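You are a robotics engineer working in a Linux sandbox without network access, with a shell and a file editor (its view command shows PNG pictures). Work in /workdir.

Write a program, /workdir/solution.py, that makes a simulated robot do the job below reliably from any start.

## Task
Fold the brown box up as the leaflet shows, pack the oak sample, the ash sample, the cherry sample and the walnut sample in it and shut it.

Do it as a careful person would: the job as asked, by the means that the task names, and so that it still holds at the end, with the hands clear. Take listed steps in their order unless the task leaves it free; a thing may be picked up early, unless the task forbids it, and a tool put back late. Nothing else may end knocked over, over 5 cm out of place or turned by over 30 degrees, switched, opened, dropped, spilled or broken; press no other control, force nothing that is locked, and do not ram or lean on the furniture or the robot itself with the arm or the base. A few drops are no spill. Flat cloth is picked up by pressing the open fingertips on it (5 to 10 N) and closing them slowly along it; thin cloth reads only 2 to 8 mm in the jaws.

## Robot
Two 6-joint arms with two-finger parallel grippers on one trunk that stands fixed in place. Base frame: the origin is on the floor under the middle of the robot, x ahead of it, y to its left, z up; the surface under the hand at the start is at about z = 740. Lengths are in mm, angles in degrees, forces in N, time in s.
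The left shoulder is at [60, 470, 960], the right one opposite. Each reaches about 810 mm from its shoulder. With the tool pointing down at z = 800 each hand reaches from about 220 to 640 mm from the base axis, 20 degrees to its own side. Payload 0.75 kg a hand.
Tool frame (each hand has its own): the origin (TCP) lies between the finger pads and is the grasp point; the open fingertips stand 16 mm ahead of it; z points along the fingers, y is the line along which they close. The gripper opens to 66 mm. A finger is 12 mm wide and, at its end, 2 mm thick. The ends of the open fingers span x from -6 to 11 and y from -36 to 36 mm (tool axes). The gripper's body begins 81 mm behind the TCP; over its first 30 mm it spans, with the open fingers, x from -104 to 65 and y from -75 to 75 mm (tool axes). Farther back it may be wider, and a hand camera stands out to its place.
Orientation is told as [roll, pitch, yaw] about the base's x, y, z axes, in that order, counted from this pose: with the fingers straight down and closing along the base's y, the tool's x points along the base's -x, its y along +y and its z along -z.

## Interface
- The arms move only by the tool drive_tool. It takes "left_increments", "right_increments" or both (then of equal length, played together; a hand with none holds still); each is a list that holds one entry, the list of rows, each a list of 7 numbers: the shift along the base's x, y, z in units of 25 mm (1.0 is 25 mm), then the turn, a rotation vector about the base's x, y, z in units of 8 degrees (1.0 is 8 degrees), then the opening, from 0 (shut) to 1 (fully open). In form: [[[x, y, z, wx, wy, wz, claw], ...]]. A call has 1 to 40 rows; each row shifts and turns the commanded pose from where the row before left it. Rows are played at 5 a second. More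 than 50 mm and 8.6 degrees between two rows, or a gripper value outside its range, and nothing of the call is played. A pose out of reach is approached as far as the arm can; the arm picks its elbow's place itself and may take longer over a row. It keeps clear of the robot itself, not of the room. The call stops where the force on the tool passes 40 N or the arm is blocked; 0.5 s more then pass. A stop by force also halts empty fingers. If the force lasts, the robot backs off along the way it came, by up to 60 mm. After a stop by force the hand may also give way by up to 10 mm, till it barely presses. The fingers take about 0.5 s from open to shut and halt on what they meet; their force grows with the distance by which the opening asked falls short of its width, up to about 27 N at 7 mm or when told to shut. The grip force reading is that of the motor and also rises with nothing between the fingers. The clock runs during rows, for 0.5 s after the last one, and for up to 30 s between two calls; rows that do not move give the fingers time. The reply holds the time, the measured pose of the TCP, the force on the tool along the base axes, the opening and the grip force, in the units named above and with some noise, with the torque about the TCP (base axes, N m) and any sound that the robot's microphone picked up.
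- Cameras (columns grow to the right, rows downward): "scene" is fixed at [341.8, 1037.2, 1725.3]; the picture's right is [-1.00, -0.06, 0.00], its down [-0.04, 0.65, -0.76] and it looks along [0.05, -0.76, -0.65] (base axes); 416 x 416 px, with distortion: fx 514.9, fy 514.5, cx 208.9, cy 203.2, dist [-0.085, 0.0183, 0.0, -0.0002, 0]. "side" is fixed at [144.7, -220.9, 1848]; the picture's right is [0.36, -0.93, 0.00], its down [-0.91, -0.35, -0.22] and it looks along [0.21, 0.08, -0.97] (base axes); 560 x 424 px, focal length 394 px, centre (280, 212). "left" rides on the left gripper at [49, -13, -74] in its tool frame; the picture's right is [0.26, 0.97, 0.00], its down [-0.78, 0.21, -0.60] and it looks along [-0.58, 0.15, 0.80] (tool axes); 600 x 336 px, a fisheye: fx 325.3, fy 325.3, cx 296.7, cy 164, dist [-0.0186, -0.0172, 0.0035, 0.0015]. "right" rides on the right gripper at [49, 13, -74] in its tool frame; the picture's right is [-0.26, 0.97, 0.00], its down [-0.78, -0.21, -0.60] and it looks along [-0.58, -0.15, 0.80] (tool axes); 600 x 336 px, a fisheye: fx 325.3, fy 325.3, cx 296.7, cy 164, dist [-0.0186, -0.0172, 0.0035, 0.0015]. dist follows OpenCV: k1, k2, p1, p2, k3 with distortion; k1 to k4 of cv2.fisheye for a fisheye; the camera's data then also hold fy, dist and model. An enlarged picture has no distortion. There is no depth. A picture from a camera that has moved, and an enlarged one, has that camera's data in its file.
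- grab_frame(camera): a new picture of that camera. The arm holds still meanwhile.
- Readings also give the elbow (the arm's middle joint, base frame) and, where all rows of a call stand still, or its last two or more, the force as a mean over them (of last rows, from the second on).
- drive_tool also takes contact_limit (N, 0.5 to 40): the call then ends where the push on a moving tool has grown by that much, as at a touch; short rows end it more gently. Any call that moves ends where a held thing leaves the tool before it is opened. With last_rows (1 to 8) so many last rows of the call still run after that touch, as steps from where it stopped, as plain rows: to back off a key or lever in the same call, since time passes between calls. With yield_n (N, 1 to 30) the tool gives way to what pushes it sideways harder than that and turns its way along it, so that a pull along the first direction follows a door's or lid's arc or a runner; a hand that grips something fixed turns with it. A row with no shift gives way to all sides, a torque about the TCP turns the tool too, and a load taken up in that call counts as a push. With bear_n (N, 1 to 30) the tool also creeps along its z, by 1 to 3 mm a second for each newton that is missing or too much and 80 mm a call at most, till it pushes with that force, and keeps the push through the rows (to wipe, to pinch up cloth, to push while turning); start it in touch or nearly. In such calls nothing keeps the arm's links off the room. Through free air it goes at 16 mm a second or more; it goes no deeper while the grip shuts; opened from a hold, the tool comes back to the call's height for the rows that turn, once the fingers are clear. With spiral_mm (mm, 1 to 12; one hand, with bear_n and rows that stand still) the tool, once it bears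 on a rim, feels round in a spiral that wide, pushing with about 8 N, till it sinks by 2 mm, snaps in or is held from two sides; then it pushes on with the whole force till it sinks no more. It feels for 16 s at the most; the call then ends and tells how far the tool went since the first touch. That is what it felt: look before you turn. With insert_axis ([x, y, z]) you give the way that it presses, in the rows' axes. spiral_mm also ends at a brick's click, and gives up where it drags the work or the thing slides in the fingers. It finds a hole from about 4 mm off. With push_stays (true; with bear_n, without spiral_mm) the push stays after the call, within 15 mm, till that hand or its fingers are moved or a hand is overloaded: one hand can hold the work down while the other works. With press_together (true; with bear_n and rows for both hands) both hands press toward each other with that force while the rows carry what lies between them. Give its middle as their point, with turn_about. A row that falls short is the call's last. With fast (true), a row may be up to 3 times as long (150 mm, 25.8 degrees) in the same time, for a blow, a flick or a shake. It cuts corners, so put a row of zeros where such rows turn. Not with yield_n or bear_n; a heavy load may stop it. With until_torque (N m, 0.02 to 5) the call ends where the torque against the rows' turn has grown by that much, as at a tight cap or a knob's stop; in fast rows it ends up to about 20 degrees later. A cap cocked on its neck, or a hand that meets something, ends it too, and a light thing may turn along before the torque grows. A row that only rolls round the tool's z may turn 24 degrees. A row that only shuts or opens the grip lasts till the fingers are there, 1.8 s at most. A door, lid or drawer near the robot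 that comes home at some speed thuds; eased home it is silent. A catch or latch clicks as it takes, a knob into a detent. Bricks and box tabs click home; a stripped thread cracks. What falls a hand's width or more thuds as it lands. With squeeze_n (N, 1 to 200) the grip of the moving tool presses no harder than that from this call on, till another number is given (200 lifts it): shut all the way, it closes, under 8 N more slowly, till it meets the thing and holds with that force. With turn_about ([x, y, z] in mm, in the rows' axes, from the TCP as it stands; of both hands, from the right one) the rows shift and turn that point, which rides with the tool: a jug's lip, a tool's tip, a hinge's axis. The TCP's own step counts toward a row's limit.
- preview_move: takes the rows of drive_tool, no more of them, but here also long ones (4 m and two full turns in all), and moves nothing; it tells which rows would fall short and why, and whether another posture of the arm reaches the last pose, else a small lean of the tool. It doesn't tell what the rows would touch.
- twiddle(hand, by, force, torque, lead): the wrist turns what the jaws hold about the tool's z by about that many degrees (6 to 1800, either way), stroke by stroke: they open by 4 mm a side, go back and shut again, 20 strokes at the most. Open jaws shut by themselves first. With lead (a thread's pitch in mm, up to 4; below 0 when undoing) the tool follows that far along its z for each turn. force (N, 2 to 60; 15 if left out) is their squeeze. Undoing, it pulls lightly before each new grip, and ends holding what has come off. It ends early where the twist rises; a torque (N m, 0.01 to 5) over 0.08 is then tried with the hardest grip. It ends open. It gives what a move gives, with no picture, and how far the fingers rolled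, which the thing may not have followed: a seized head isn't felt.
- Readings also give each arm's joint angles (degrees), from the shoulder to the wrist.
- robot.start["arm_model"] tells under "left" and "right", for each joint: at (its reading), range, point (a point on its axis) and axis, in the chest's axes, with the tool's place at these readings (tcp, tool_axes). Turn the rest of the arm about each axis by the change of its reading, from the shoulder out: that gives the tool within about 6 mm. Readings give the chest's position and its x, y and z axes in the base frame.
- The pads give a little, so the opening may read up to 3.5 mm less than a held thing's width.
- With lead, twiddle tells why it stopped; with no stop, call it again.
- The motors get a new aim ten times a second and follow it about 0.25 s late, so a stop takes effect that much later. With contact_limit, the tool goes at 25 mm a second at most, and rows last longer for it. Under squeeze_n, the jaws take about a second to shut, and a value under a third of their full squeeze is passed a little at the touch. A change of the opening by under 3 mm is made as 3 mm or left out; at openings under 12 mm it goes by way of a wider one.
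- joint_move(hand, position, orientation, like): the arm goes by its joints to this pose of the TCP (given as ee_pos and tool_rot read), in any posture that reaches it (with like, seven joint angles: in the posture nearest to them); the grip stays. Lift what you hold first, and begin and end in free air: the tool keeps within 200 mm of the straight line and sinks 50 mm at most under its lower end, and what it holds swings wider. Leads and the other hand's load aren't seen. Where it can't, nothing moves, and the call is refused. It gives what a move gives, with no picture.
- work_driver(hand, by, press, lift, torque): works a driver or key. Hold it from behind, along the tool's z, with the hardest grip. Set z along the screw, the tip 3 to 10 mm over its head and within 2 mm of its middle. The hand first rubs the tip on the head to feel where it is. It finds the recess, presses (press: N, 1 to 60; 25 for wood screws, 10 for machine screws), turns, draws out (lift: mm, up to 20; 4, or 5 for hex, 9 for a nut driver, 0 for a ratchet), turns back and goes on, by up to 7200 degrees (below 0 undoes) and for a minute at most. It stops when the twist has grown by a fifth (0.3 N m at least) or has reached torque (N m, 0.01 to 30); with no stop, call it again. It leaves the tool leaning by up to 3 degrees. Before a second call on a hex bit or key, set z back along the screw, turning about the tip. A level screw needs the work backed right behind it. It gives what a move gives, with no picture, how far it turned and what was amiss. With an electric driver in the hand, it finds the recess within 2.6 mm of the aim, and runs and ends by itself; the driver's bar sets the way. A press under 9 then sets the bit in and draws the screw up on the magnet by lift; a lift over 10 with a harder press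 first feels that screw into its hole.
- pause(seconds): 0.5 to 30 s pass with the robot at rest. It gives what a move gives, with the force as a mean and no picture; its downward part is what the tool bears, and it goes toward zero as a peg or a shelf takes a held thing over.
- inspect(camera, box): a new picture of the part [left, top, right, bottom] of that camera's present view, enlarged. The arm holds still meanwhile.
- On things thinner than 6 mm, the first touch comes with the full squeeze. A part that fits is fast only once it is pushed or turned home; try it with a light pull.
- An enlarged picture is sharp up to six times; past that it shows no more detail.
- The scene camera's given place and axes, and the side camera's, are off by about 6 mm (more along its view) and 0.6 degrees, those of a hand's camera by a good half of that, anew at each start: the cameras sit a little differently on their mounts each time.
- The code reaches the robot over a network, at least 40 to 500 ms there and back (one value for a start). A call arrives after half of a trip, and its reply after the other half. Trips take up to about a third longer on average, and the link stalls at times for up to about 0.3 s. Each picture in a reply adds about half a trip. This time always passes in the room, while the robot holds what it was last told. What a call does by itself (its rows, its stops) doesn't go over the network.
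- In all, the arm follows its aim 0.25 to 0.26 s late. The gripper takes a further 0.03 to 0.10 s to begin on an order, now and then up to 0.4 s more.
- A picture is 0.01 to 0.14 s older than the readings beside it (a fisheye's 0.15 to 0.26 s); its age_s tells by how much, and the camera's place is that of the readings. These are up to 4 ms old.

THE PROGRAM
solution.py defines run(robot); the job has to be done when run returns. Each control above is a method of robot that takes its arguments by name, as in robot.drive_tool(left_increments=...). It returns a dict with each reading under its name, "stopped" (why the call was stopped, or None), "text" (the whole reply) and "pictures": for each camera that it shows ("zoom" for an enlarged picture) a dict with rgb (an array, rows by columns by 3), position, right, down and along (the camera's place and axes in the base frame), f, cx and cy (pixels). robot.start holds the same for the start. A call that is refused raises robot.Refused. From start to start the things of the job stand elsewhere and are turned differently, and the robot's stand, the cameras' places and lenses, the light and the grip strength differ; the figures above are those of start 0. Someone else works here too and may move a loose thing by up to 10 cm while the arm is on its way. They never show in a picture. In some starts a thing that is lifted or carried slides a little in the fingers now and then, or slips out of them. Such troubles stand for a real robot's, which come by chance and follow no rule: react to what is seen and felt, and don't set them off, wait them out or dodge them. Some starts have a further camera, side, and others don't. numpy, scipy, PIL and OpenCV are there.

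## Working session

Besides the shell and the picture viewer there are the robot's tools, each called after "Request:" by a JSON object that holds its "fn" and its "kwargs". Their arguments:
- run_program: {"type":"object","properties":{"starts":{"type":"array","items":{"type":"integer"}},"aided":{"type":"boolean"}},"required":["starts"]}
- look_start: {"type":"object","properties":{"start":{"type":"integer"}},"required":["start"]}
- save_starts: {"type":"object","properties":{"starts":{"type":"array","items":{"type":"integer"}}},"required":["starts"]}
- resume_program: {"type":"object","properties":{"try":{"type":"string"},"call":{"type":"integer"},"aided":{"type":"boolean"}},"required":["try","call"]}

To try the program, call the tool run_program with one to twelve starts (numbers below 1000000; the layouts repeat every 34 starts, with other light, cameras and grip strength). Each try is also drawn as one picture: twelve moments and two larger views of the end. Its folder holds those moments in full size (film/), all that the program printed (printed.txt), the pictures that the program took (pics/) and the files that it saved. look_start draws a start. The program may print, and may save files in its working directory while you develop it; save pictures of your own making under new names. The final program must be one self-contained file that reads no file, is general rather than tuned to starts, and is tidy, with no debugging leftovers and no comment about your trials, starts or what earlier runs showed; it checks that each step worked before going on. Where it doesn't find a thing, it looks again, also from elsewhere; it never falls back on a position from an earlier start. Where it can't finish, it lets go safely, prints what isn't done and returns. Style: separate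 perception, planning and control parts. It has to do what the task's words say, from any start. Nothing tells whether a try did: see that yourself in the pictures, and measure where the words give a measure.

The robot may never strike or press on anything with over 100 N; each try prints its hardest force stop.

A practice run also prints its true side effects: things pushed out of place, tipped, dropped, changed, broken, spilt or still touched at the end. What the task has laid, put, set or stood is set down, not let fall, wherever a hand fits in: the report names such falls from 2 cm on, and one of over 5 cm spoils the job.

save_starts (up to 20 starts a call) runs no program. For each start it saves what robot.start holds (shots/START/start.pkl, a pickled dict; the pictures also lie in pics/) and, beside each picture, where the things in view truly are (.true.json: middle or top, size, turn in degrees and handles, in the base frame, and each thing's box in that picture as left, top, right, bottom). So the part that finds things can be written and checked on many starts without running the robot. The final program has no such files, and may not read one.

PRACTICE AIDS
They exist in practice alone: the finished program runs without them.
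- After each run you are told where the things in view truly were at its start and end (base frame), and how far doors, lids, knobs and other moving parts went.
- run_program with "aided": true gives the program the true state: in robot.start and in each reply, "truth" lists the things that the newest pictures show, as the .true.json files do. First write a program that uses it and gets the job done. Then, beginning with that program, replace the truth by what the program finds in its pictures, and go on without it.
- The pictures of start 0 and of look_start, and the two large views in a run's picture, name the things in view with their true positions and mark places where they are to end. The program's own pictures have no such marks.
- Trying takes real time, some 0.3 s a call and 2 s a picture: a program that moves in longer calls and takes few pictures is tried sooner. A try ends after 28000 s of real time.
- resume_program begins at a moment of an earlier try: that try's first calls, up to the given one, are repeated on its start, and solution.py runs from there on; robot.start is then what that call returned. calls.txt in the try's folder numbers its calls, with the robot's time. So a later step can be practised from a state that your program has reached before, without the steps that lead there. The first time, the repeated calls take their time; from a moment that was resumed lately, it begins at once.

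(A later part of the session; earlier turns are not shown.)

```bash
cd /workdir; cat src/00_head.py src/10_geometry.py src/40_planning.py
```

```text
"""Fold a roll-end mailer box from its flat blank, pack four wood samples in it and shut it.

Lengths are in mm, angles in degrees. The parts are: geometry, perception, planning, control and the job.
"""
import math

import cv2
import numpy as np
from scipy.optimize import least_squares
from scipy.spatial.transform import Rotation


# ======================================================================================
# Geometry
# ======================================================================================

TABLE_Z = 740.0
X, Y, Z = np.eye(3)


def vec(*values):
    return np.array(values, float)


def unit(v):
    v = np.asarray(v, float)
    return v / np.linalg.norm(v)


def turn(axis, degrees):
    """Rotation matrix about an axis."""
    x, y, z = unit(axis)
    k = np.array([[0, -z, y], [z, 0, -x], [-y, x, 0]])
    a = math.radians(degrees)
    return np.eye(3) + math.sin(a) * k + (1 - math.cos(a)) * k @ k


def turn_by(rotvec):
    return Rotation.from_rotvec(rotvec, degrees=True).as_matrix()


def turn_between(start, end):
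    """Rotation vector that takes one orientation to another."""
    return Rotation.from_matrix(end @ start.T).as_rotvec(degrees=True)


def wrap(degrees):
    return (degrees + 180.0) % 360.0 - 180.0


class Pose:
    """A rigid placement: position p and axes R."""

    def __init__(self, p=(0, 0, 0), R=np.eye(3)):
        self.p = np.array(p, float)
        self.R = np.array(R, float)

    def __matmul__(self, other):
        if isinstance(other, Pose):
            return Pose(self.p + self.R @ other.p, self.R @ other.R)
        return np.asarray(other, float) @ self.R.T + self.p

    def inverse(self):
        return Pose(-self.R.T @ self.p, self.R.T)

    def shifted(self, by):
        return Pose(self.p + by, self.R)

    @property
    def yaw(self):
        return math.degrees(math.atan2(self.R[1, 0], self.R[0, 0]))


def nudged(pose, by):
    """The pose shifted by the first three numbers and turned about its own origin by the last three."""
    return Pose(pose.p + by[:3], turn_by(by[3:]) @ pose.R)


def on_table(x, y, yaw):
    return Pose((x, y, TABLE_Z), turn(Z, yaw))


# The box's frame lies under the middle of its floor: y toward the lid, z up.
CARD = 3.0
FLOOR_X, FLOOR_Y, WALL = 86.5, 91.6, 50.0
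SAMPLE = vec(66, 46, 20)


def _whole(half):
    return half + [(-x, y) for x, y in reversed(half)]


def _panels():
    """name: (parent, point on the crease, crease's axis, outline on the flat blank)"""
    panels = {
        "floor": (None, (0, 0), X, _whole([(86.5, -91.6), (86.5, 91.6)])),
        "front": ("floor", (0, -91.6), -X, _whole([(88.5, -142.0), (88.5, -97.0), (86.5, -91.6)])),
        "top": ("front", (0, -141.6), -X, _whole([(84.3, -148.5), (84.8, -141.6)])),
        "inner": ("top", (0, -148.5), -X, _whole([(29, -196.6), (33, -199.6), (62, -199.6), (66, -196.6),
                                                   (80.5, -196.6), (84.2, -148.5)])),
        "back": ("floor", (0, 91.6), X, _whole([(86.8, 91.6), (86.8, 141.6)])),
        "lid": ("back", (0, 141.6), X, _whole([(83, 141.6), (83, 314.6)])),
        "flap": ("lid", (0, 314.6), X, _whole([(77.5, 314.6), (65.4, 356.2)])),
    }
    for s, tag in ((1, "+"), (-1, "-")):
        def flip(points):
            return [(s * x, y) for x, y in points][::s]
        panels["side" + tag] = ("floor", (s * 86.5, 0), -s * Y,
                                flip([(86.5, -88.2), (137, -88.2), (137, 88.2), (86.5, 88.2)]))
        panels["front ear" + tag] = ("side" + tag, (s * 112, -88.2), -X,
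                                     flip([(90.3, -148), (124.5, -148), (135.1, -128.5), (135.1, -88.2), (90.3, -88.2)]))
        panels["back ear" + tag] = ("side" + tag, (s * 112, 88.2), X,
                                    flip([(90.2, 88.2), (135, 88.2), (135, 125), (125, 145), (90.2, 145)]))
        panels["wing" + tag] = ("lid", (s * 82, 228), -s * Y,
                                flip([(82, 147.5), (90.8, 149.7), (97.5, 154), (107.5, 164.5), (116.4, 178),
                                      (124.2, 193.6), (124.2, 291.2), (82, 308.6)]))
    return panels


PANELS = _panels()


def panel_poses(angles):
    """For each panel, the pose that takes its place on the flat blank to its place at these crease angles."""
    poses = {}
    for name, (parent, point, axis, _) in PANELS.items():
        if parent is None:
            poses[name] = Pose()
            continue
        R = turn(axis, angles.get(name, 0.0))
        crease = vec(*point, CARD / 2)
        poses[name] = poses[parent] @ Pose(crease - R @ crease, R)
    return poses


# The arms: waist, shoulder, elbow, forearm roll, wrist pitch, wrist roll.
SHOULDER = {"left": vec(60, 470, 960), "right": vec(60, -470, 960)}
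SENSE = {"left": -1.0, "right": 1.0}
UPPER_ARM, FOREARM, HAND = vec(60, 0, 300), 300.0, 200.0
JOINT_RANGE = np.array([[-175, 175], [-104, 70], [2, 178], [-175, 175], [-105, 126], [-175, 175]], float)
WRIST_TO_TOOL = np.array([[0, 0, 1], [0, 1, 0], [-1, 0, 0.0]])
TOOL_DOWN = np.diag([-1.0, 1.0, -1.0])
OPENING, TIP = 66.0, 16.5


def arm_chain(hand, q):
    """Tool pose, joint axes and points on them at joint angles q."""
    s = SENSE[hand]
    waist = turn(Z, s * q[0])
    elbow = SHOULDER[hand] + waist @ turn(Y, q[1]) @ UPPER_ARM
    forearm = waist @ turn(Y, q[1] + q[2] - 90)
    wrist = elbow + forearm[:, 0] * FOREARM
    rolled = forearm @ turn(X, s * q[3])
    R = rolled @ turn(Y, q[4]) @ turn(X, s * q[5]) @ WRIST_TO_TOOL
    axes = np.array([s * Z, waist[:, 1], waist[:, 1], s * forearm[:, 0], rolled[:, 1], s * R[:, 2]])
    points = np.array([SHOULDER[hand], SHOULDER[hand], elbow, wrist, wrist, wrist])
    return Pose(wrist + R[:, 2] * HAND, R), axes, points


def arm_joints(hand, tool):
    """Joint angles (elbow up, wrist bent down) for a tool pose, or None if it is out of reach."""
    s = SENSE[hand]
    w = tool.p - HAND * tool.R[:, 2] - SHOULDER[hand]
    upper, d = np.linalg.norm(UPPER_ARM), np.linalg.norm(w)
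    if not 60 < d < upper + FOREARM - 0.5:
        return None
    azimuth, rise = math.degrees(math.atan2(w[1], w[0])), math.asin(w[2] / d)
    a = math.acos((upper ** 2 + d * d - FOREARM ** 2) / (2 * upper * d))
    b = math.acos((FOREARM ** 2 + d * d - upper ** 2) / (2 * FOREARM * d))
    shoulder = 90 - math.degrees(rise + a + math.atan2(UPPER_ARM[0], UPPER_ARM[2]))
    pitch = math.degrees(b - rise)
    m = (turn(Z, azimuth) @ turn(Y, pitch)).T @ tool.R @ WRIST_TO_TOOL.T
    bend = math.degrees(math.acos(min(1.0, max(-1.0, m[0, 0]))))
    roll, spin = math.degrees(math.atan2(m[1, 0], -m[2, 0])), math.degrees(math.atan2(m[0, 1], m[0, 2]))
    return vec(s * azimuth, shoulder, pitch + 90 - shoulder, s * roll, bend, s * spin)


def tool_axes(along, closing):
    """Tool orientation with the fingers along one direction, closing as nearly as can be along another."""
    z = unit(along)
    y = unit(closing - z * np.dot(closing, z))
    return np.column_stack([np.cross(y, z), y, z])



# ======================================================================================
# Planning
# ======================================================================================

class Aim:
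    """A tool pose with the opening, and a push (base axes, N) that a point of the tool is to exert."""

    def __init__(self, tool, opening, push=(0, 0, 0), at=(0, 0, TIP)):
        self.tool, self.opening = tool, float(opening)
        self.push, self.at = np.array(push, float), np.array(at, float)

    def copy(self, opening=None, push=None, shift=(0, 0, 0)):
        return Aim(self.tool.shifted(shift), self.opening if opening is None else opening,
                   self.push if push is None else push, self.at)

    def placed(self, frame):
        return Aim(frame @ self.tool, self.opening, frame.R @ self.push, self.at)

    def toward(self, other, t):
        tool = nudged(self.tool, t * np.r_[other.tool.p - self.tool.p, turn_between(self.tool.R, other.tool.R)])
        return Aim(tool, *(a + t * (b - a) for a, b in
                           ((self.opening, other.opening), (self.push, other.push), (self.at, other.at))))


def distance(a, b):
    """How far two tool poses are apart, with a degree counted as a millimetre and a half."""
    return math.hypot(np.linalg.norm(a.p - b.p), 1.5 * np.linalg.norm(turn_between(a.R, b.R)))


def straight(start, aims, speed=1.0):
    """One aim for each row, along straight pieces, with a gentle start and end."""
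    aims = [start, *aims]
    lengths = [max(np.linalg.norm(b.tool.p - a.tool.p) / 12, np.linalg.norm(turn_between(a.tool.R, b.tool.R)) / 4,
                   abs(b.opening - a.opening) / 25, np.linalg.norm(b.push - a.push) / 7, 1e-3) / speed
               for a, b in zip(aims, aims[1:])]
    marks = np.r_[0, np.cumsum(lengths)]
    places = np.interp(eased(marks[-1]) * marks[-1], marks, np.arange(len(aims)))
    return [aims[i].toward(aims[i + 1], s - i) for s in places for i in [min(int(s), len(aims) - 2)]]


def eased(rows):
    """Shares of a way at the end of each row, for a way that takes so many rows at full speed."""
    steps = np.ones(math.ceil(rows) + (rows > 2))
    if rows > 2:
        steps[[0, -1]] = 0.5
    return np.cumsum(steps) / steps.sum()


# Outermost points of the gripper with its cameras, in the tool's frame.
HULL = np.array([(x, s * y, z) for s in (1, -1) for x, y, z in
                 [(6, 36, 17), (-6, 36, 17), (20, 76, -72), (-20, 76, -72), (20, 76, -100), (-20, 76, -100),
                  (65, 28, -66), (65, 28, -88), (-60, 25, -115), (-113, 25, -115), (-113, 25, -158)]], float)


def detour(hand, start, end, clearance=95.0):
    """A way through free air: up, across by the joints and down."""
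    def raised(aim):
        return aim.copy(shift=Z * max(0.0, TABLE_Z + clearance - (aim.tool @ HULL)[:, 2].min()), push=(0, 0, 0))

    first, last = raised(start), raised(end)
    q0, q1 = arm_joints(hand, first.tool), arm_joints(hand, last.tool)
    if q0 is None or q1 is None:
        raise Trouble(f"the {hand} hand has no way to {np.round(end.tool.p)}")
    across = [raised(Aim(arm_chain(hand, q0 + t * (q1 - q0))[0], first.opening + t * (last.opening - first.opening)))
              for t in np.linspace(0, 1, 13)[1:]]
    return straight(start, [first, *across, end], speed=1.8)


def upright(camera_side):
    """Fingers straight down, with the hand's camera toward this side."""
    return np.column_stack([camera_side, np.cross(-Z, camera_side), -Z])


def leaning(R, toward, degrees):
    """The same hand with its upper end leant toward a level direction."""
    return turn(np.cross(Z, toward), degrees) @ R


def fingertip(point, R, opening=0.0, side=None, push=(0, 0, 0)):
    """The aim that puts the shut fingers' tip, or that of the open finger on this side, at a point."""
    at = vec(0, 0 if side is None else np.sign(R[:, 1] @ side) * opening / 2, TIP)
    return Aim(Pose(point - R @ at, R), opening, push, at)


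def facing(hand, point, lean=0.0):
    """The arm's easiest orientation at a point, leant toward its shoulder."""
    back = unit((SHOULDER[hand] - point) * vec(1, 1, 0))
    return leaning(upright(back), back, lean)


class Fold:
    """A flat panel that one hand folds up: a finger presses inside the crease, the other takes the free edge."""

    def __init__(self, name, crease, outward, width, R):
        self.name, self.crease, self.outward, self.width, self.R = name, crease, outward, width, R

    def aim(self, roll, opening, inset=10.0, lift=0.0, press=0.0):
        R = leaning(self.R, -self.outward, roll)
        return fingertip(self.crease - inset * self.outward + (CARD + lift) * Z, R, opening, -self.outward,
                         -press * (Z + 0.22 * self.outward * (roll > -3)))
```

```bash
cd /workdir; cat src/50_control.py exp/lib1.py exp/steps.py exp/e12.py exp/mk.py
```

```text
# ======================================================================================
# Control
# ======================================================================================

class Trouble(Exception):
    """A step did not come off."""


class Arm:
    """One arm. Turns true tool poses into orders that allow for its sag, friction and softness."""

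    FRICTION = vec(0.25, 0.66, 0.36, 0.08, 0.0, 0.26)
    GIVE = np.degrees(1 / vec(46, 200, 190, 100, 90, 10.4))
    TRAIL = vec(0.25, 0.0, 0.0, 0.05, 0.45, 0.2)

    def __init__(self, hand, survey, reading):
        self.hand, self.survey = hand, survey
        self.note(reading)
        self.opening = min(OPENING, self.width)
        self.heading = np.zeros(6)
        self.goal = self.joints
        self.order = self.joints + self.sag(self.joints)
        self.aim = Aim(self.tool, self.opening)

    def note(self, reading):
        R = Rotation.from_euler("xyz", reading[self.hand + "_tool_rot"], degrees=True).as_matrix() @ TOOL_DOWN
        listed = np.delete(np.array(reading[self.hand + "_joint angles"], float), 2)
        exact = arm_joints(self.hand, Pose(reading[self.hand + "_ee_pos"], R))
        self.joints = exact if exact is not None and np.abs(exact - listed).max() < 1 else listed
        self.width = reading[self.hand + "_gripper_width"]
        self.force = np.array(reading[self.hand + "_contact_force"], float)

    @property
    def tool(self):
        return arm_chain(self.hand, self.joints + self.survey.offsets(self.hand))[0]

    def sag(self, q):
        tool, _, points = arm_chain(self.hand, q)
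        elbow, wrist, hand = (np.linalg.norm((p - points[0])[:2]) for p in (points[2], points[3], tool @ (-110 * Z)))
        return vec(0, -(0.9 * elbow + 0.9 * wrist + 1.9 * hand) / 1000, -0.2, 0, 0, 0)

    def bend(self, q, aim):
        """How far beyond the goal the joints have to be told to go, to push as wanted."""
        tool, axes, points = arm_chain(self.hand, q)
        return self.GIVE * (np.cross(axes, (tool @ aim.at - points) / 1000) @ aim.push)

    def solve(self, tool):
        q = arm_joints(self.hand, tool)
        if q is None:
            raise Trouble(f"the {self.hand} hand cannot reach {np.round(tool.p)}")
        return q - self.survey.offsets(self.hand)

    def rows(self, aims):
        """Rows for drive_tool that pass through these aims, one row each."""
        rows = []
        for aim in aims:
            goal = self.solve(aim.tool)
            step = goal - self.goal
            self.heading = np.clip(self.heading + step / 0.15, -1, 1)
            order = goal + self.sag(goal) + self.FRICTION * self.heading + self.bend(goal, aim)
            rows.append(self.row(order + self.TRAIL * step * (aim is not aims[-1]), aim.opening))
            self.goal, self.aim = goal, aim
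        return rows

    def row(self, order, opening):
        before, after = arm_chain(self.hand, self.order)[0], arm_chain(self.hand, order)[0]
        shift, spin = after.p - before.p, turn_between(before.R, after.R)
        share = min(1.0, 49.5 / max(np.linalg.norm(shift), 1e-9), 8.5 / max(np.linalg.norm(spin), 1e-9))
        if share < 1:
            order = arm_joints(self.hand, nudged(before, share * np.r_[shift, spin]))
        self.order, self.opening = order, opening
        return [float(v) for v in (*(share * shift / 25), *(share * spin / 8), np.clip(opening / OPENING, 0, 1))]

    def anchor(self):
        """At rest in free air, the joints show where the standing order truly lies."""
        self.order = self.joints + self.sag(self.joints) + self.FRICTION * self.heading
        self.goal = self.joints

    def halted(self):
        """After a stop, the robot's own aim is where the tool stands."""
        self.order, self.goal, self.heading = self.joints, self.joints, np.zeros(6)
        self.aim = Aim(self.tool, self.opening)


class Rig:
    """Both arms and the cameras."""

    def __init__(self, robot):
        self.robot, self.survey = robot, Survey()
        self.arms = {hand: Arm(hand, self.survey, robot.start) for hand in SHOULDER}
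        self.reply = robot.start

    def play(self, ways, rest=1, **options):
        """Plays a list of aims for each arm that is to move, together. Tells whether it ran to its end."""
        count = max(len(aims) for aims in ways.values()) + rest
        rows = {arm: arm.rows(aims + [aims[-1].copy() for _ in range(count - len(aims))]) for arm, aims in ways.items()}
        for first in range(0, count, 40):
            self.reply = self.robot.drive_tool(
                **{arm.hand + "_increments": [r[first:first + 40]] for arm, r in rows.items()}, **options)
            for arm in self.arms.values():
                arm.note(self.reply)
            if self.reply["stopped"]:
                for arm in ways:
                    arm.halted()
                return False
            if "out of reach" in self.reply["text"]:
                for arm in ways:
                    arm.anchor()
                    arm.aim = Aim(arm.tool, arm.opening)
                return False
        return True

    def move(self, arm, *aims, speed=1.0, **options):
        return self.play({arm: straight(arm.aim, aims, speed)}, **options)

    def settle(self, *arms, within=1.2):
        """Takes out what is left of the error, in free air."""
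        for _ in range(3):
            off = [arm for arm in arms if distance(arm.tool, arm.aim.tool) > within]
            if not off:
                return
            for arm in off:
                arm.anchor()
            self.play({arm: [arm.aim] for arm in off})

    def travel(self, goals):
        """Takes hands through free air to these aims."""
        self.play({arm: detour(arm.hand, arm.aim, aim) for arm, aim in goals.items()}, rest=2)
        for arm in goals:
            arm.anchor()

    def look(self, camera):
        picture = self.robot.grab_frame(camera=camera)["pictures"][camera]
        return View(picture, camera, self.arms[camera].joints if camera in self.arms else None)

import builtins, signal, pickle, base64, traceback
np.set_printoptions(precision=1, suppress=True, linewidth=200)
def _dog(*a): raise SystemExit('watchdog')
signal.signal(signal.SIGALRM,_dog); signal.alarm(2400)
def print(*a):
    with open('out.txt','a') as f: builtins.print(*a,file=f)
def dump(rig,tag,extra=None):
    st=dict(survey={k:v for k,v in rig.survey.__dict__.items()},extra=extra,arms={h:dict(order=a.order,goal=a.goal,heading=a.heading,opening=a.opening,aim=(a.aim.tool.p,a.aim.tool.R,a.aim.opening,a.aim.push,a.aim.at)) for h,a in rig.arms.items()})
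    rig.reply=rig.robot.pause(seconds=0.5)
    builtins.print('CMD',tag,rig.reply['clock'],base64.b64encode(pickle.dumps(st)).decode(),file=open('state.txt','a'))
def restore(robot):
    robot.start=robot.pause(seconds=0.5)
    rig=Rig(robot); st=pickle.loads(base64.b64decode(STATE)); rig.survey.__dict__.update(st['survey']); rig.extra=st['extra']
    for h,a in rig.arms.items():
        d=st['arms'][h]; p,R,*rest=d.pop('aim'); a.__dict__.update(d); a.aim=Aim(Pose(p,R),*rest)
    return rig
def angles(r):
    return ' '.join(f"{''.join(w[0] for w in t['name'].split()[2:])}={t['now']:.0f}" for t in r.get('truth',[]) if 'now' in t and abs(t['now'])>1)+' '+' '.join(f"box{[int(x) for x in t['centre']]} {t['yaw']:.0f}/{t.get('tilt')}" for t in r.get('truth',[]) if t['name']=='brown box')
def true_box(r):
    t=[t for t in r['truth'] if t['name']=='brown box'][0]; return on_table(*t['centre'][:2],t['yaw'])
_cams={}
def zoom(rig,cam,P,half):
    if cam not in _cams: _cams[cam]=rig.look(cam)
    c=_cams[cam]; u,v=c.project(np.array(P,float)); W,H=c.size
    hh=min(half*c.focal[0]/np.linalg.norm(P-c.pose.p),H/2); hw=hh*W/H
    u=np.clip(u,hw,W-hw); v=np.clip(v,hh,H-hh)
    return rig.robot.inspect(camera=cam,box=[float(x) for x in (u-hw,v-hh,u+hw,v+hh)])
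def st(rig,tag,*arms):
    B=rig.survey.box.inverse(); s=tag
    for a in arms:
        s+=f" {a.hand[0]} at{B@(a.tool@a.aim.at)} err{B.R@(a.tool@a.aim.at-a.aim.tool@a.aim.at)} r{B.R@turn_between(a.aim.tool.R,a.tool.R)} F{B.R@a.force} w{a.width}"
    print(s,angles(rig.reply),('STOP '+str(rig.reply['stopped'])) if rig.reply.get('stopped') else '',' '.join(l for l in rig.reply.get('text','').split('\n') if 'sound' in l.lower() or 'click' in l.lower() or 'short' in l.lower()))
_play=Rig.play
def _logged(self,ways,*a,**k):
    ok=_play(self,ways,*a,**k)
    with open('log.pkl','ab') as f: pickle.dump(({h:dict(order=a.order,goal=a.goal,heading=a.heading,joints=a.joints,push=a.aim.push,at=a.aim.at,moved=a in ways) for h,a in self.arms.items()},{a:v for a,v in self.reply.items() if a!='pictures'}),f)
    if not ok: print('STOPPED',self.reply['stopped'],[l[:200] for l in self.reply['text'].split('\n') if 'reach' in l])
    return ok
Rig.play=_logged
def natural(hand,p,lean=0,spin=0,side=0):
    d=np.array(p)-SHOULDER[hand]; az=math.degrees(math.atan2(d[1],d[0]))
    return Pose(p,turn(Z,az)@turn(X,side)@turn(Y,-lean)@turn(Z,spin)@TOOL_DOWN)
def peek(rig,arm,target,dist,lean,spin,side):
    T=natural(arm.hand,target,lean,spin,side); look=T.R@vec(-.58,0,.8)
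    return Aim(T.shifted(-look*dist-T.R@vec(49,0,-74)),OPENING)
def park(hand): return Aim(arm_chain(hand,vec(5,-15,105,0,90,0))[0],OPENING)
def calibrate(rig):
    S=rig.survey; L,R=rig.arms['left'],rig.arms['right']
    for dist,lean,spin,side in ((300,-15,0,0),(260,0,75,-20),(260,0,-75,20),(280,-25,0,-25)):
        rig.travel({L:peek(rig,L,S.box@vec(0,220,0),dist,lean,spin,side),R:peek(rig,R,S.box@vec(0,-110,0),dist,lean,-spin,-side)})
        st(rig,'cal',L,R)
        for h in SHOULDER:
            print(h,S.absorb(rig.look(h)),np.array(S.quality))
    print(S.state[:12],S.state[12:24],S.state[36:])
def see(rig,hand,mm=5,deg=2):
    S=rig.survey; S.unsettle(mm,deg); ok=S.absorb(rig.look(hand)); print('see',hand,ok,np.array(S.quality),S.state[36:]); return ok
def drag(rig,target):
    S=rig.survey; L,R=rig.arms['left'],rig.arms['right']; spots={R:vec(0,-70,CARD),L:vec(0,260,CARD)}
    def aim(arm,box,lift=0,press=0,way=0*X):
        P=box@spots[arm]; return fingertip(P+Z*lift,facing(arm.hand,P,max(0,(np.linalg.norm((P-SHOULDER[arm.hand])[:2])-520)/3)),0,push=press*(-Z+0.35*way))
    B=S.box
    rig.travel({a:aim(a,B,12) for a in spots}); rig.play({a:straight(a.aim,[aim(a,B,0,9)]) for a in spots}); st(rig,'press',R,L)
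    n=12; boxes=[on_table(*(B.p+(target.p-B.p)*t)[:2],B.yaw+wrap(target.yaw-B.yaw)*t) for t in eased(n)]
    way={a:unit(target@spots[a]-B@spots[a]) for a in spots}
    rig.play({a:[aim(a,b,0,9,way[a]) for b in boxes] for a in spots},rest=2); S.unsettle(10,3,target); st(rig,'dragged',R,L)
    rig.play({a:straight(a.aim,[aim(a,target,0,0),aim(a,target,15,0)]) for a in spots}); st(rig,'up',R,L)
def fold(rig,arm,f,over=28):
    S=rig.survey; h=arm.hand
    def s2(tag): st(rig,f'{tag} Q{rig.reply[h+"_gripper_force"]}',arm)
    A=lambda *a,**k: f.aim(*a,**k).placed(S.box)
    rig.travel({arm:A(-3.2,66,lift=40)}); see(rig,h)
    rig.move(arm,A(-3.2,66,lift=4)); rig.settle(arm,within=1.5); s2('low')
    rig.move(arm,A(-3.2,66,press=24)); s2('press')
    rig.play({arm:[arm.aim.copy(opening=f.width-10)]},squeeze_n=11,rest=0); s2('squeeze')
    w=arm.width+2
    rig.move(arm,*[A(r,w,press=24).copy(opening=f.width-10) for r in (-2.9,5,13,21,28,35)],rest=0); s2('rolled')
    rig.move(arm,A(35,66,press=8),A(20,66,press=8),A(0,66,press=8),rest=0); s2('back')
    for i in range(3):
        rig.move(arm,A(-2,66,press=20),*[A(r,w,press=p,inset=n) for r,w,p,n in ((-2,52,20,10),(6,40,20,10),(14,25,15,8),(21,10,10,4),(over,0,6,1.5))],speed=0.6,rest=2); s2('closed')
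        done=arm.width<8
        if done: break
        rig.move(arm,A(over,66,press=8),A(14,66,press=8),A(0,66,press=8),rest=0); s2('back')
    rig.move(arm,A(over,30,lift=2,inset=10),A(5,40,lift=5,inset=20),A(5,40,lift=65,inset=20)); s2('free')
def run(robot):
    rig=restore(robot); S=rig.survey; L,R=rig.arms['left'],rig.arms['right']
    drag(rig,on_table(392,-55,0))
    rig.travel({L:park('left'),R:peek(rig,R,S.box@vec(0,-60,0),280,0,0,0)}); see(rig,'right')
    zoom(rig,'side',S.box@vec(0,0,0),220)
    dump(rig,'dragged')
    for s,y,lean in ((1,-40,6),(-1,-30,0)):
        fold(rig,R,Fold('side',vec(s*86.5,y,0),s*X,50.5,leaning(upright(-Y),-Y,lean)))
        dump(rig,f'side{s}')
    zoom(rig,'scene',S.box@vec(0,0,0),180)
import sys,glob,re
state=None
if len(sys.argv)>2:
    d=glob.glob(f'/workdir/runs/{int(sys.argv[2]):03d}_*'+(f'start{sys.argv[4]}' if len(sys.argv)>4 else ''))[0]
    L=[l for l in open(d+'/state.txt') if l.split()[1]==sys.argv[3]][-1].split()
    t=float(L[2]); state=L[3]
    calls=[l.split() for l in open(d+'/calls.txt')]
    c=min((c for c in calls if c[0].isdigit()),key=lambda c:abs(float(c[1])-t+0.1))
    print('resume',d.split('/')[-1],c,t)
open('/workdir/solution.py','w').write(''.join(open(f).read() for f in sorted(glob.glob('/workdir/src/*.py')))+f'STATE={state!r}\n'+open('/workdir/exp/lib1.py').read()+''.join(open(f'/workdir/exp/{n}.py').read() for n in sys.argv[1].split('+')))
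```

```bash
cd /workdir; cat src/20_vision.py; cat exp/e7.py exp/dev.py exp/pnp.py exp/mont.py; ls runs; cat last.sh
```

```text
# ======================================================================================
# Perception
# ======================================================================================

class View:
    """A picture with its camera: pose has the picture's right, down and viewing direction as axes."""

    def __init__(self, picture, name, joints=None):
        self.name, self.joints = name, joints
        self.rgb = np.asarray(picture["rgb"])
        axes = np.column_stack([picture["right"], picture["down"], picture["along"]]).astype(float)
        u, _, vt = np.linalg.svd(axes)
        self.pose = Pose(picture["position"], u @ vt)
        self.focal = vec(picture["f"], picture.get("fy", picture["f"]))
        self.centre = vec(picture["cx"], picture["cy"])
        self.dist = picture.get("dist")
        self.fisheye = picture.get("model") == "fisheye"
        self.size = vec(self.rgb.shape[1], self.rgb.shape[0])
        self.colour = cv2.GaussianBlur(self.rgb.astype(np.float32), (0, 0), 0.7)

    def project(self, points, pose=None):
        """Pixels of base-frame points; points outside the lens's field come out far off the picture."""
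        pose = pose or self.pose
        c = (np.asarray(points, float) - pose.p) @ pose.R
        if self.fisheye:
            r = np.maximum(np.hypot(c[..., 0], c[..., 1]), 1e-9)
            t = np.arctan2(r, c[..., 2])
            valid = t < 1.3
            bent = t * (1 + sum(k * t ** (2 * i + 2) for i, k in enumerate(self.dist)))
            n = c[..., :2] * (bent / r)[..., None]
        else:
            n = c[..., :2] / np.maximum(c[..., 2:], 1e-6)
            r2 = np.minimum((n * n).sum(-1), 4.0)
            valid = (c[..., 2] > 1) & (r2 < 1.2)
            if self.dist is not None:
                k1, k2, p1, p2, k3 = self.dist
                x, y = n[..., 0], n[..., 1]
                g = 1 + r2 * (k1 + r2 * (k2 + r2 * k3))
                n = np.stack([x * g + 2 * p1 * x * y + p2 * (r2 + 2 * x * x),
                              y * g + p1 * (r2 + 2 * y * y) + 2 * p2 * x * y], -1)
        return np.where(valid[..., None], n * self.focal + self.centre, -1e4)

    def contains(self, pixels, margin=1.0):
        return ((pixels >= margin) & (pixels <= self.size - margin)).all(-1)

    def sample(self, pixels):
        """Colours at pixels (rows x columns x 2); black outside the picture."""
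        p = (pixels - 0.5).astype(np.float32)
        return cv2.remap(self.colour, p[..., 0], p[..., 1], cv2.INTER_LINEAR, borderMode=cv2.BORDER_CONSTANT)


def blueness(colour):
    """About 0.4 on the blue table, 0 on grey or black things and -0.25 on card, in light and shade alike."""
    return (colour[..., 2] - colour[..., 0]) / (colour[..., 2] + colour[..., 0] + 25.0)


def table_like(colour):
    return (blueness(colour) > 0.13) & (colour[..., 2] > 40)


def card_like(colour):
    return (blueness(colour) < -0.07) & (colour[..., 0] > 50)


def table_grid(step, low=(100, -760), high=(900, 760), z=TABLE_Z):
    xs, ys = np.meshgrid(np.arange(low[0], high[0], step), np.arange(low[1], high[1], step), indexing="ij")
    return np.stack([xs, ys, np.full(xs.shape, float(z))], -1)


def find_blank(views, step=5.0):
    """Rough pose of the flat blank: its shape is matched to a top view made of all pictures."""
    grid = table_grid(step, (-300, -1000), (1100, 1000), TABLE_Z + CARD)
    card = np.zeros(grid.shape[:2], np.float32)
    table = np.zeros_like(card)
    for view in views:
        colour = view.sample(view.project(grid))
        card += card_like(colour)
        table += table_like(colour)
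    card, table = card / len(views), table / len(views)
    half = int(400 / step)
    best = (-np.inf, None)
    for yaw in range(0, 360, 3):
        shape = np.zeros((2 * half + 1, 2 * half + 1), np.uint8)
        for _, _, _, outline in PANELS.values():
            points = np.array(outline) @ turn(Z, yaw)[:2, :2].T / step + half
            cv2.fillPoly(shape, [np.round(points[:, ::-1] * 16).astype(np.int32)], 1, shift=4)
        rim = (cv2.dilate(shape, np.ones((9, 9))) - shape).astype(np.float32)
        score = cv2.matchTemplate(card - table, shape.astype(np.float32) - rim, cv2.TM_CCORR)
        _, top, _, (column, row) = cv2.minMaxLoc(score)
        if top > best[0]:
            best = (top, on_table(*grid[row + half, column + half, :2], yaw), top / shape.sum())
    return best[1], best[2]


def _rim(outline, spacing=4.0):
    """Points round a panel on both its faces, and the way that its edge runs at each."""
    points, runs = [], []
    for a, b in zip(outline, np.roll(outline, -1, 0)):
        count = max(1, int(np.linalg.norm(b - a) / spacing))
        points += [a + (b - a) * i / count for i in range(count)]
        runs += [unit(b - a) * (i > 0) for i in range(count)]
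    points, runs = np.array(points), np.column_stack([runs, np.zeros(len(runs))])
    return np.array([np.column_stack([points, np.full(len(points), z)]) for z in (0, CARD)]), np.array([runs, runs])


RIMS = {name: _rim(np.array(panel[3], float)) for name, panel in PANELS.items()}


def silhouette(view, camera, angles, scale=1, panels=PANELS):
    """Mask of the box in a picture; the camera's pose is given in the box's frame."""
    mask = np.zeros((view.size[::-1] * scale).astype(int), np.uint8)
    poses = panel_poses(angles)
    for name in panels:
        pixels = view.project(poses[name] @ RIMS[name][0], camera)
        pixels = pixels[:, (pixels[..., 0] > -1e3).all(0)]
        if pixels.shape[1] > 2:
            pixels = np.round((np.clip(pixels, -3e3, 3e3) * scale - 0.5) * 8).astype(np.int32)
            for face in (pixels[0], pixels[1], (pixels[0] + pixels[1]) // 2):
                cv2.fillPoly(mask, [np.ascontiguousarray(face)], 1, shift=3)
    return mask


def edge_offsets(view, pixels, normals, reach):
    """How far along its normal each pixel is from a step from card to table, and where there is a clear one."""
    steps = np.arange(-reach - 4, reach + 4.01, 0.5)
    colour = view.sample(pixels[:, None] + steps[None, :, None] * normals[:, None])
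    contrast = colour[..., 2] - colour[..., 0]
    inner, outer = slice(0, -12), slice(12, None)
    fits = card_like(colour)[:, inner] & table_like(colour)[:, outer]
    rise = np.where(fits, contrast[:, 8:-4] - contrast[:, 4:-8], -1.0)
    rise = rise * np.exp(-0.5 * (steps[6:-6] / (1.2 * reach)) ** 2)
    index = rise.argmax(1)
    rows = np.arange(len(pixels))
    window = contrast[rows[:, None], index[:, None] + np.arange(13)]
    slope = np.maximum(np.diff(window, axis=1), 0) ** 2 + 1e-6
    offset = steps[index] + 0.25 + 0.5 * (slope @ np.arange(12)) / slope.sum(1)
    return offset, (rise[rows, index] > 4) & view.contains(pixels + offset[:, None] * normals, 4)


def outline_points(view, camera, angles, panels):
    """Points of these panels that lie on the box's outline in a picture, with pixels and outward normals."""
    poses = panel_poses(angles)
    points = np.vstack([(poses[name] @ RIMS[name][0]).reshape(-1, 3) for name in panels])
    runs = np.vstack([RIMS[name][1].reshape(-1, 3) @ poses[name].R.T for name in panels])
    pixels = view.project(points, camera)
    along = view.project(points + runs, camera) - pixels
    length = np.linalg.norm(along, axis=1)
    keep = view.contains(pixels, 8) & (length > 0.05) & (length < 20)
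    points, pixels = points[keep], pixels[keep]
    across = along[keep][:, ::-1] * vec(1, -1) / length[keep, None]
    mask = silhouette(view, camera, angles, 3)

    def covered(distance):
        columns, rows = ((pixels + distance * across) * 3).astype(int).T
        return mask[rows, columns] > 0

    ahead = ~covered(0.6) & ~covered(4) & covered(-4)
    behind = ~covered(-0.6) & ~covered(-4) & covered(4)
    across[behind] *= -1
    return points[ahead | behind], pixels[ahead | behind], across[ahead | behind]


def softened(residuals, scale):
    """Residuals whose squares add up to a loss that grows only slowly for outliers."""
    return np.sign(residuals) * np.sqrt(np.log1p((residuals / scale) ** 2))



class Survey:
    """A Kalman filter over the joints' reading errors, the cameras' mounting errors and the box's place."""

    SLOTS = {"left": slice(0, 12), "right": slice(12, 24), "scene": slice(24, 30), "side": slice(30, 36)}
    BOX = slice(36, 39)
    PICTURE_NOISE = np.diag(vec(0.6, 0.6, 0.6, 0.12, 0.12, 0.12) ** 2)

    def __init__(self):
        arm = [0.8, 0.8, 0.8, 2.0, 2.0, 2.0] + [2.5] * 3 + [0.35] * 3
        fixed = [7.0] * 3 + [0.7] * 3
        self.state = np.zeros(39)
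        self.spread = np.diag(np.square(arm * 2 + fixed * 2 + [0.0] * 3))
        self.angles = {}

    @property
    def box(self):
        return on_table(*self.state[self.BOX])

    def offsets(self, hand):
        return self.state[self.SLOTS[hand]][:6]

    def unsettle(self, mm, degrees, box=None):
        """The box may have moved by about so much, from where it was or from a new guess."""
        if box is not None:
            self.state[self.BOX] = (*box.p[:2], box.yaw)
        self.spread[self.BOX, self.BOX] += np.diag(vec(mm, mm, degrees) ** 2)

    def camera(self, view, state=None):
        """Where the camera truly was."""
        errors = (self.state if state is None else state)[self.SLOTS[view.name]]
        if view.joints is None:
            return nudged(view.pose, errors)
        mount = arm_chain(view.name, view.joints)[0].inverse() @ view.pose
        return arm_chain(view.name, view.joints + errors[:6])[0] @ nudged(mount, errors[6:])

    def camera_in_box(self, view, state=None):
        state = self.state if state is None else state
        return on_table(*state[self.BOX]).inverse() @ self.camera(view, state)

    def absorb(self, view, panels=PANELS):
        """Fits the outline of these panels to a picture and learns from it. Tells whether it fitted."""
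        guess = self.camera_in_box(view)
        moved = [self.camera_in_box(view, self.state + 0.01 * e) for e in np.eye(len(self.state))]
        slope = np.array([np.r_[m.p - guess.p, turn_between(guess.R, m.R)] for m in moved]).T / 0.01
        expected = slope @ self.spread @ slope.T + self.PICTURE_NOISE
        root = np.linalg.cholesky(expected)
        x = np.zeros(6)
        for reach in (36, 24, 16, 10, 6, 4, 3):
            points, pixels, normals = outline_points(view, nudged(guess, root @ x), self.angles, panels)
            if len(points) < 25:
                return False
            offset, clear = edge_offsets(view, pixels, normals, reach)
            if clear.sum() < 25:
                return False
            points, normals, found = points[clear], normals[clear], (pixels + offset[:, None] * normals)[clear]

            def misfit(x):
                gaps = ((view.project(points, nudged(guess, root @ x)) - found) * normals).sum(1)
                return np.r_[0.5 * softened(gaps, max(0.7, reach / 5)), x]

            fit = least_squares(misfit, x, max_nfev=20)
            x = fit.x
        self.quality = (clear.sum(), len(clear), np.median(np.abs(fit.fun[:-6])) * 1.4, np.linalg.norm(x))
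        if np.median(np.abs(fit.fun[:-6])) > 0.4 or np.linalg.norm(x) > 7:
            return False
        gain = self.spread @ slope.T @ np.linalg.inv(expected)
        self.state = self.state + gain @ root @ x
        self.spread = self.spread - gain @ (expected - root @ np.linalg.inv(fit.jac.T @ fit.jac) @ root.T) @ gain.T
        return True
def pinch_aim(C,u,flip,lean,roll,w,inner=-7,lift=0,push=0):
    """inner fingertip at C+inner*u on the card; w = gap that is assumed; """
    ax=np.cross(u,Z); R=turn(ax,roll)@turn(u,lean)@tool_axes(-Z,flip*u)
    at=vec(-5.5*np.sign(R[2,0])*min(1,abs(lean)/8),-flip*w/2,TIP)
    return Aim(Pose(C+inner*u+Z*(CARD+lift)-R@at,R),w,-Z*push,at)
def run(robot):
    rig=Rig(robot); S=rig.survey; L,R=rig.arms['left'],rig.arms['right']
    S.unsettle(3,1,true_box(robot.start)); calibrate(rig)
    rig.travel({L:park('left')})
    zoom(rig,'side',S.box@vec(0,0,0),220)
    dump(rig,'cal')
    C,u=vec(86.5,0,0),X
    A=lambda *a,**k: pinch_aim(C,u,-1,5,*a,**k).placed(S.box)
    print(arm_joints('right',A(0,66).tool))
    rig.travel({R:A(-2.3,66,lift=15)}); st(rig,'hover',R); rig.settle(R); st(rig,'settled',R)
    print(S.absorb(rig.look('right')),np.array(S.quality),S.state[36:])
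    rig.move(R,A(-2.3,66,lift=4)); rig.settle(R); st(rig,'low',R)
    for f in (5,10,15): rig.move(R,A(-2.3,66,push=f)); st(rig,f'press{f}',R)
    dump(rig,'press')
    rig.move(R,A(-2.3,66,push=15).copy(opening=45),squeeze_n=8,rest=5); st(rig,'squeeze',R)
    w=R.width; rig.look('right')
    for roll in (3,10,20,30,40):
        rig.move(R,A(roll,w,push=15).copy(opening=45),speed=0.7); st(rig,f'roll{roll}',R)
    zoom(rig,'scene',S.box@vec(86,0,20),120)
    dump(rig,'rolled')
    rig.move(R,A(40,66,push=15),rest=3); st(rig,'open',R)
    rig.move(R,A(0,66,push=15)); st(rig,'back',R)
    dump(rig,'back')
import sys,glob,json,pickle,os
for _f in sorted(glob.glob('/workdir/src/*.py')): exec(compile(open(_f).read(),_f,'exec'))
from PIL import Image
np.set_printoptions(precision=1, suppress=True, linewidth=200)
def loadview(png,joints=None):
    c=json.load(open(png[:-4]+'.json')); c['rgb']=np.array(Image.open(png).convert('RGB')); return View(c,png.split('_')[-1][:-4],joints)
def truth(s):
    th={}
    for f in glob.glob(f'/workdir/shots/{s}/pics/*.true.json'):
        for t in json.load(open(f))['things']: th.setdefault(t['name'],t)
    return th
def truebox(th):
    if isinstance(th,list): th={t['name']:t for t in th}
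    b=th['brown box']; A=[[0,0]];Bp=[b['centre'][:2]]
    ref={'lid':(0,228.2),'lid flap':(0,335.1),'inner wall':(0,-173),'front wall':(0,-116.7),'back wall':(0,116.7),'right side':(111.7,0),'left side':(-111.7,0),'right front ear':(111.6,-117.4),'left front ear':(-111.6,-117.4),'right back ear':(111.6,116.2),'left back ear':(-111.6,116.2),'right lid wing':(101.5,231.5),'left lid wing':(-101.5,231.5)}
    for n,p in ref.items():
        t=th.get('brown box '+n)
        if t and t['centre'][2]<743: A.append(p);Bp.append(t['centre'][:2])
    if len(A)<4: return on_table(*b['centre'][:2],b['yaw'])
    A=np.array(A,float);Bp=np.array(Bp); a=A-A.mean(0);c=Bp-Bp.mean(0)
    y=np.degrees(np.arctan2((a[:,0]*c[:,1]-a[:,1]*c[:,0]).sum(),(a*c).sum()))
    return on_table(*(Bp.mean(0)-turn(Z,y)[:2,:2]@A.mean(0)),y)
def loadlog(f):
    out=[]
    with open(f,'rb') as fh:
        while True:
            try: out.append(pickle.load(fh))
            except EOFError: return out
def rundir(n): return glob.glob(f'/workdir/runs/{int(n):03d}_*')[0]
exec(open('/workdir/exp/dev.py').read())
def pnp(view,box,tool,verbose=False):
    x=np.zeros(6)
    def cam(x):
        D=turn_by(x[3:]); return Pose(tool.p+x[:3]+D@(view.pose.p-tool.p),D@view.pose.R)
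    for reach in (24,16,10,6,4,3):
        P,px,n=blank_edges(view,cam(x),box,reach)
        if len(P)<20: return None
        f=lambda x: np.r_[softened(((view.project(box@P,cam(x))-px)*n).sum(1),max(0.7,reach/5)),x[:3]/8,x[3:]/3]
        r=least_squares(f,x); x=r.x
    res=f(x)[:-6]; cov=np.linalg.inv(r.jac.T@r.jac)
    return x,len(P),np.median(np.abs(res)),np.sqrt(np.diag(cov)),cam(x),(P,px,n)
def draw(view,cam,box,angles={},pts=None,col=(255,0,0)):
    im=view.rgb.copy(); PP=panel_poses(angles)
    for name,(_,_,_,o) in PANELS.items():
        o=np.array(o+[o[0]]); t=np.linspace(0,1,12)[:,None]
        p=np.vstack([a+(b-a)*t for a,b in zip(o[:-1],o[1:])]); u=view.project(box@(PP[name]@np.c_[p,np.full(len(p),1.5)]),cam)
        for a,b in zip(u[:-1],u[1:]):
            if min(a[0],b[0])>-2000: cv2.line(im,tuple(((a-.5)*16).astype(int)),tuple(((b-.5)*16).astype(int)),col,1,cv2.LINE_AA,4)
    if pts is not None:
        for p in pts: cv2.circle(im,tuple(((p-.5)*16).astype(int)),20,(0,255,0),-1,cv2.LINE_AA,4)
    return im
def grid(ims,cols,scale=1,out='/tmp/m.png'):
    h=max(i.shape[0] for i in ims); w=max(i.shape[1] for i in ims)
    W=np.zeros((h*((len(ims)+cols-1)//cols),w*cols,3),'u1')
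    for k,i in enumerate(ims): W[h*(k//cols):h*(k//cols)+i.shape[0],w*(k%cols):w*(k%cols)+i.shape[1]]=i
    cv2.imwrite(out,cv2.resize(W[...,::-1],None,fx=scale,fy=scale,interpolation=cv2.INTER_AREA))
def toolpose(r,h): return Pose(r[h+'_ee_pos'],Rotation.from_euler('xyz',r[h+'_tool_rot'],degrees=True).as_matrix()@TOOL_DOWN)
import sys,glob,os
from PIL import Image, ImageDraw
def mont(files,cols,out='/tmp/m.png',scale=1.0,label=True):
    ims=[Image.open(f).convert('RGB') for f in files]
    if scale!=1: ims=[i.resize((int(i.width*scale),int(i.height*scale)),Image.LANCZOS) for i in ims]
    w=max(i.width for i in ims);h=max(i.height for i in ims)
    W=Image.new('RGB',(w*cols,h*((len(ims)+cols-1)//cols)))
    for k,(i,f) in enumerate(zip(ims,files)):
        W.paste(i,(w*(k%cols),h*(k//cols)))
        if label: ImageDraw.Draw(W).text((w*(k%cols)+3,h*(k//cols)+3),os.path.basename(f)[:-4],fill=(255,255,0))
    W.save(out)
if __name__=='__main__':
    cols=int(sys.argv[1]); scale=float(sys.argv[2]); mont(sys.argv[3:],cols,scale=scale)
003_start2
004_start0
005_start0
006_start0
007_start0
008_start0
009_start0
010_start0
011_start0
012_start0
012_start8
013_start0
014_start0
015_start0
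016_start0
017_start0
018_start0
019_start0
d=$(ls -d /workdir/runs/* | tail -1); echo $d
```

View /workdir/start0/pics/000_side.png

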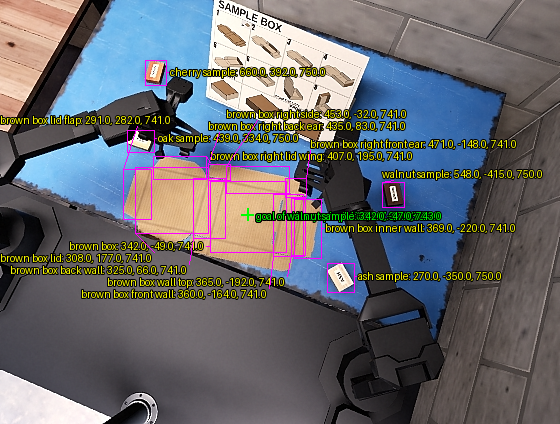

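```bash
cd /workdir; ls runs/019_start0 runs/019_start0/pics; cut -c1-220 runs/019_start0/out.txt | tail -50; cat runs/019_start0/state.txt | cut -c1-30
```

```text
runs/019_start0:
calls.txt
film
film.png
log.pkl
out.txt
pics
printed.txt
solution.py
state.txt

runs/019_start0/pics:
031_right.json
031_right.png
032_side.json
032_side.png
033_zoom.json
033_zoom.png
037_right.json
037_right.png
061_right.json
061_right.png
081_scene.json
081_scene.png
082_zoom.json
082_zoom.png
press r at[ -2.5 -73.8   0.5] err[-2.5 -3.8 -2.5] r[-0.3  0.9 -0.6] F[-2.4 -3.3 15.6] w0.0 l at[ -1.9 263.5   1.4] err[-1.9  3.5 -1.6] r[ 0.7  0.6 -0.3] F[ 0.9  1.3 17.4] w0.0  box[342, -49, 741] 9/0  
dragged r at[  2.9 -75.6   0.7] err[ 2.9 -5.6 -2.3] r[-0.4  1.1 -1.1] F[-7.1 -3.8 12.4] w0.0 l at[ -2.2 263.1   1. ] err[-2.2  3.1 -2. ] r[0.5 1.  0.1] F[-8.7  3.9 12.7] w0.0  box[397, -54, 741] 3/0  
up r at[  4.8 -71.8  19. ] err[ 4.8 -1.8  1. ] r[ 0.1  0.2 -0.8] F[ 3.6  2.  -2.5] w0.0 l at[  1.4 261.   18.9] err[1.4 1.  0.9] r[-0.   0.1  0.2] F[ 1.  -0.9 -3.9] w0.0  box[397, -54, 742] 3/0  
see right True [231.  419.    0.1   0.9] [391.4 -54.5   2.9]
see right True [167.  217.    0.1   0.5] [390.  -53.9   2.7]
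low Q0.0 r at[ 77.1 -39.4   6.6] err[ 0.6  0.6 -0.4] r[ 0.1 -0.1 -0. ] F[0.  0.6 0.7] w65.5  box[397, -54, 742] 3/0  
press Q0.0 r at[ 77.5 -40.8   0.5] err[ 1.  -0.8 -2.5] r[-0.1 -0.3  0.4] F[ 1.5  2.3 31.4] w64.0  box[397, -54, 742] 3/0  
squeeze Q9.3 r at[ 79.4 -40.8   0.5] err[ 2.9 -0.8 -2.5] r[ 0.2 -0.5  0.4] F[ 1.3  0.7 28.1] w57.1  box[401, -55, 741] 4/0  
rolled Q0.0 r at[ 70.2 -40.1  -3.6] err[-6.3 -0.1 -6.6] r[-1.3  0.1  1.4] F[ 7.7  2.2 18.4] w40.0 rs=15 box[396, -54, 741] 4/0  
back Q0.2 r at[ 71.5 -40.1   0.8] err[-5.  -0.1 -2.2] r[-0.7  0.5  0.7] F[-7.7 -8.2 14.5] w66.0 rs=15 box[390, -53, 741] 3/0  
closed Q10.5 r at[ 92.1 -37.   13.7] err[ 7.1  3.  10.7] r[ 1.4 -1.1 -0.5] F[6.1 2.9 7.1] w44.4 rs=47 box[382, -54, 741] 3/0  
back Q0.2 r at[ 68.2 -37.6   0.9] err[-8.3  2.4 -2.1] r[-0.7  0.9  0.9] F[-5.9 -4.3 14.3] w66.0 rs=21 box[379, -55, 742] 3/0  
closed Q10.2 r at[ 90.6 -35.6  13.8] err[ 5.6  4.4 10.8] r[ 1.4 -1.2 -0.7] F[4.3 1.3 8.8] w44.2 rs=47 box[380, -54, 741] 4/0  
back Q0.1 r at[ 67.7 -36.1   1. ] err[-8.8  3.9 -2. ] r[-0.8  0.8  1.2] F[-9.7 -6.5 13.4] w66.0 rs=22 box[378, -55, 741] 4/0  
closed Q9.9 r at[ 89.7 -34.5  13.3] err[ 4.7  5.5 10.3] r[ 1.6 -0.9 -0.3] F[4.4 2.4 8.7] w43.9 rs=49 box[379, -55, 741] 4/0  
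back Q0.1 r at[ 66.9 -36.4   0.9] err[-9.6  3.6 -2.1] r[-0.9  0.8  1.2] F[-9.7 -6.7 13.5] w66.0 rs=24 box[378, -56, 742] 4/0  
free Q0.0 r at[ 69.4 -40.2  67.4] err[ 2.9 -0.2 -0.6] r[ 0.3 -0.4 -0.2] F[ 3.3  2.7 -2.4] w40.8 rs=19 box[379, -52, 741] 3/0  
see right True [ 75.  153.    0.2   3.5] [372.8 -52.3   2.5]
low Q0.1 r at[-76.4 -29.3   7.4] err[0.1 0.7 0.4] r[ 0.1  0.1 -0.1] F[1.4 0.1 1.5] w63.9 rs=19 box[379, -52, 741] 3/0  
STOPPED None ["right hand out of reach, approached as far as the arm can: row 3 (row 3: the arm would meet the robot's body; short by 11.0 mm and 1.0 degrees)"]
press Q0.0 r at[-111.7  -33.4   -0.7] err[0. 0. 0.] r[0. 0. 0.] F[1.6 1.1 8. ] w63.6 rs=19 box[379, -52, 741] 3/0  right hand out of reach, approached as far as the arm can: row 3 (row 3: the arm would meet the robot's b
squeeze Q8.7 r at[-112.5  -33.2   -0.8] err[-0.8  0.2 -0.1] r[-0.1 -0.1  0.2] F[ 0.6 -0.5 10.9] w54.4 rs=19 box[376, -53, 741] 2/0  
rolled Q9.2 r at[-83.3 -33.7  -0.5] err[-6.8 -3.7 -3.5] r[-0.5  1.2  0.5] F[-15.4  -7.7  34. ] w51.8 ls=43 rs=19 box[376, -53, 741] 2/0  
back Q0.1 r at[-75.2 -30.9   0.8] err[ 1.3 -0.9 -2.2] r[-0.2  0.1 -0. ] F[1.3 5.1 4.5] w65.8 ls=17 rs=19 box[385, -50, 741] 3/0  
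closed Q9.5 r at[-91.2 -28.   12.8] err[-6.2  2.   9.8] r[-0.4  1.1  0.4] F[-8.8 -7.  25.6] w49.0 ls=51 rs=19 box[391, -47, 741] 3/0  
back Q0.1 r at[-73.2 -32.4   0.5] err[ 3.3 -2.4 -2.5] r[-0.2 -0.1 -0.1] F[3.6 5.5 4.5] w66.0 ls=22 rs=19 box[390, -51, 741] 3/0  
closed Q8.2 r at[-89.9 -29.3  12. ] err[-4.9  0.7  9. ] r[-0.5  0.8  0.6] F[-11.9  -9.8  26.5] w45.4 ls=51 rs=19 box[394, -48, 741] 3/0  
back Q0.0 r at[-71.1 -35.1   0.8] err[ 5.4 -5.1 -2.2] r[-0.3  0.2 -0.5] F[3.1 4.4 5.4] w66.0 ls=24 rs=19 box[395, -49, 741] 3/0  
closed Q10.3 r at[-87.9 -33.3  11.5] err[-2.9 -3.3  8.5] r[-0.8  0.9  0.1] F[-9.6 -8.2 26.4] w43.0 ls=52 rs=19 box[397, -47, 741] 3/0  
back Q0.0 r at[-67.2 -38.2   0.9] err[ 9.3 -8.2 -2.1] r[-0.7 -0.  -0.9] F[5.1 3.3 4.2] w66.0 ls=26 rs=19 box[399, -45, 742] 3/0  
free Q0.1 r at[-69.1 -34.2  63.6] err[-2.6 -4.2 -4.4] r[-1.   0.3  0.3] F[-0.1  0.6 -3. ] w39.9 ls=22 rs=19 box[405, -33, 741] 2/0  
CMD dragged 44.0 gASVpDYAAAAAA
CMD side1 94.7 gASVozYAAAAAAAB
CMD side-1 143.9 gASVozYAAAAAA
```

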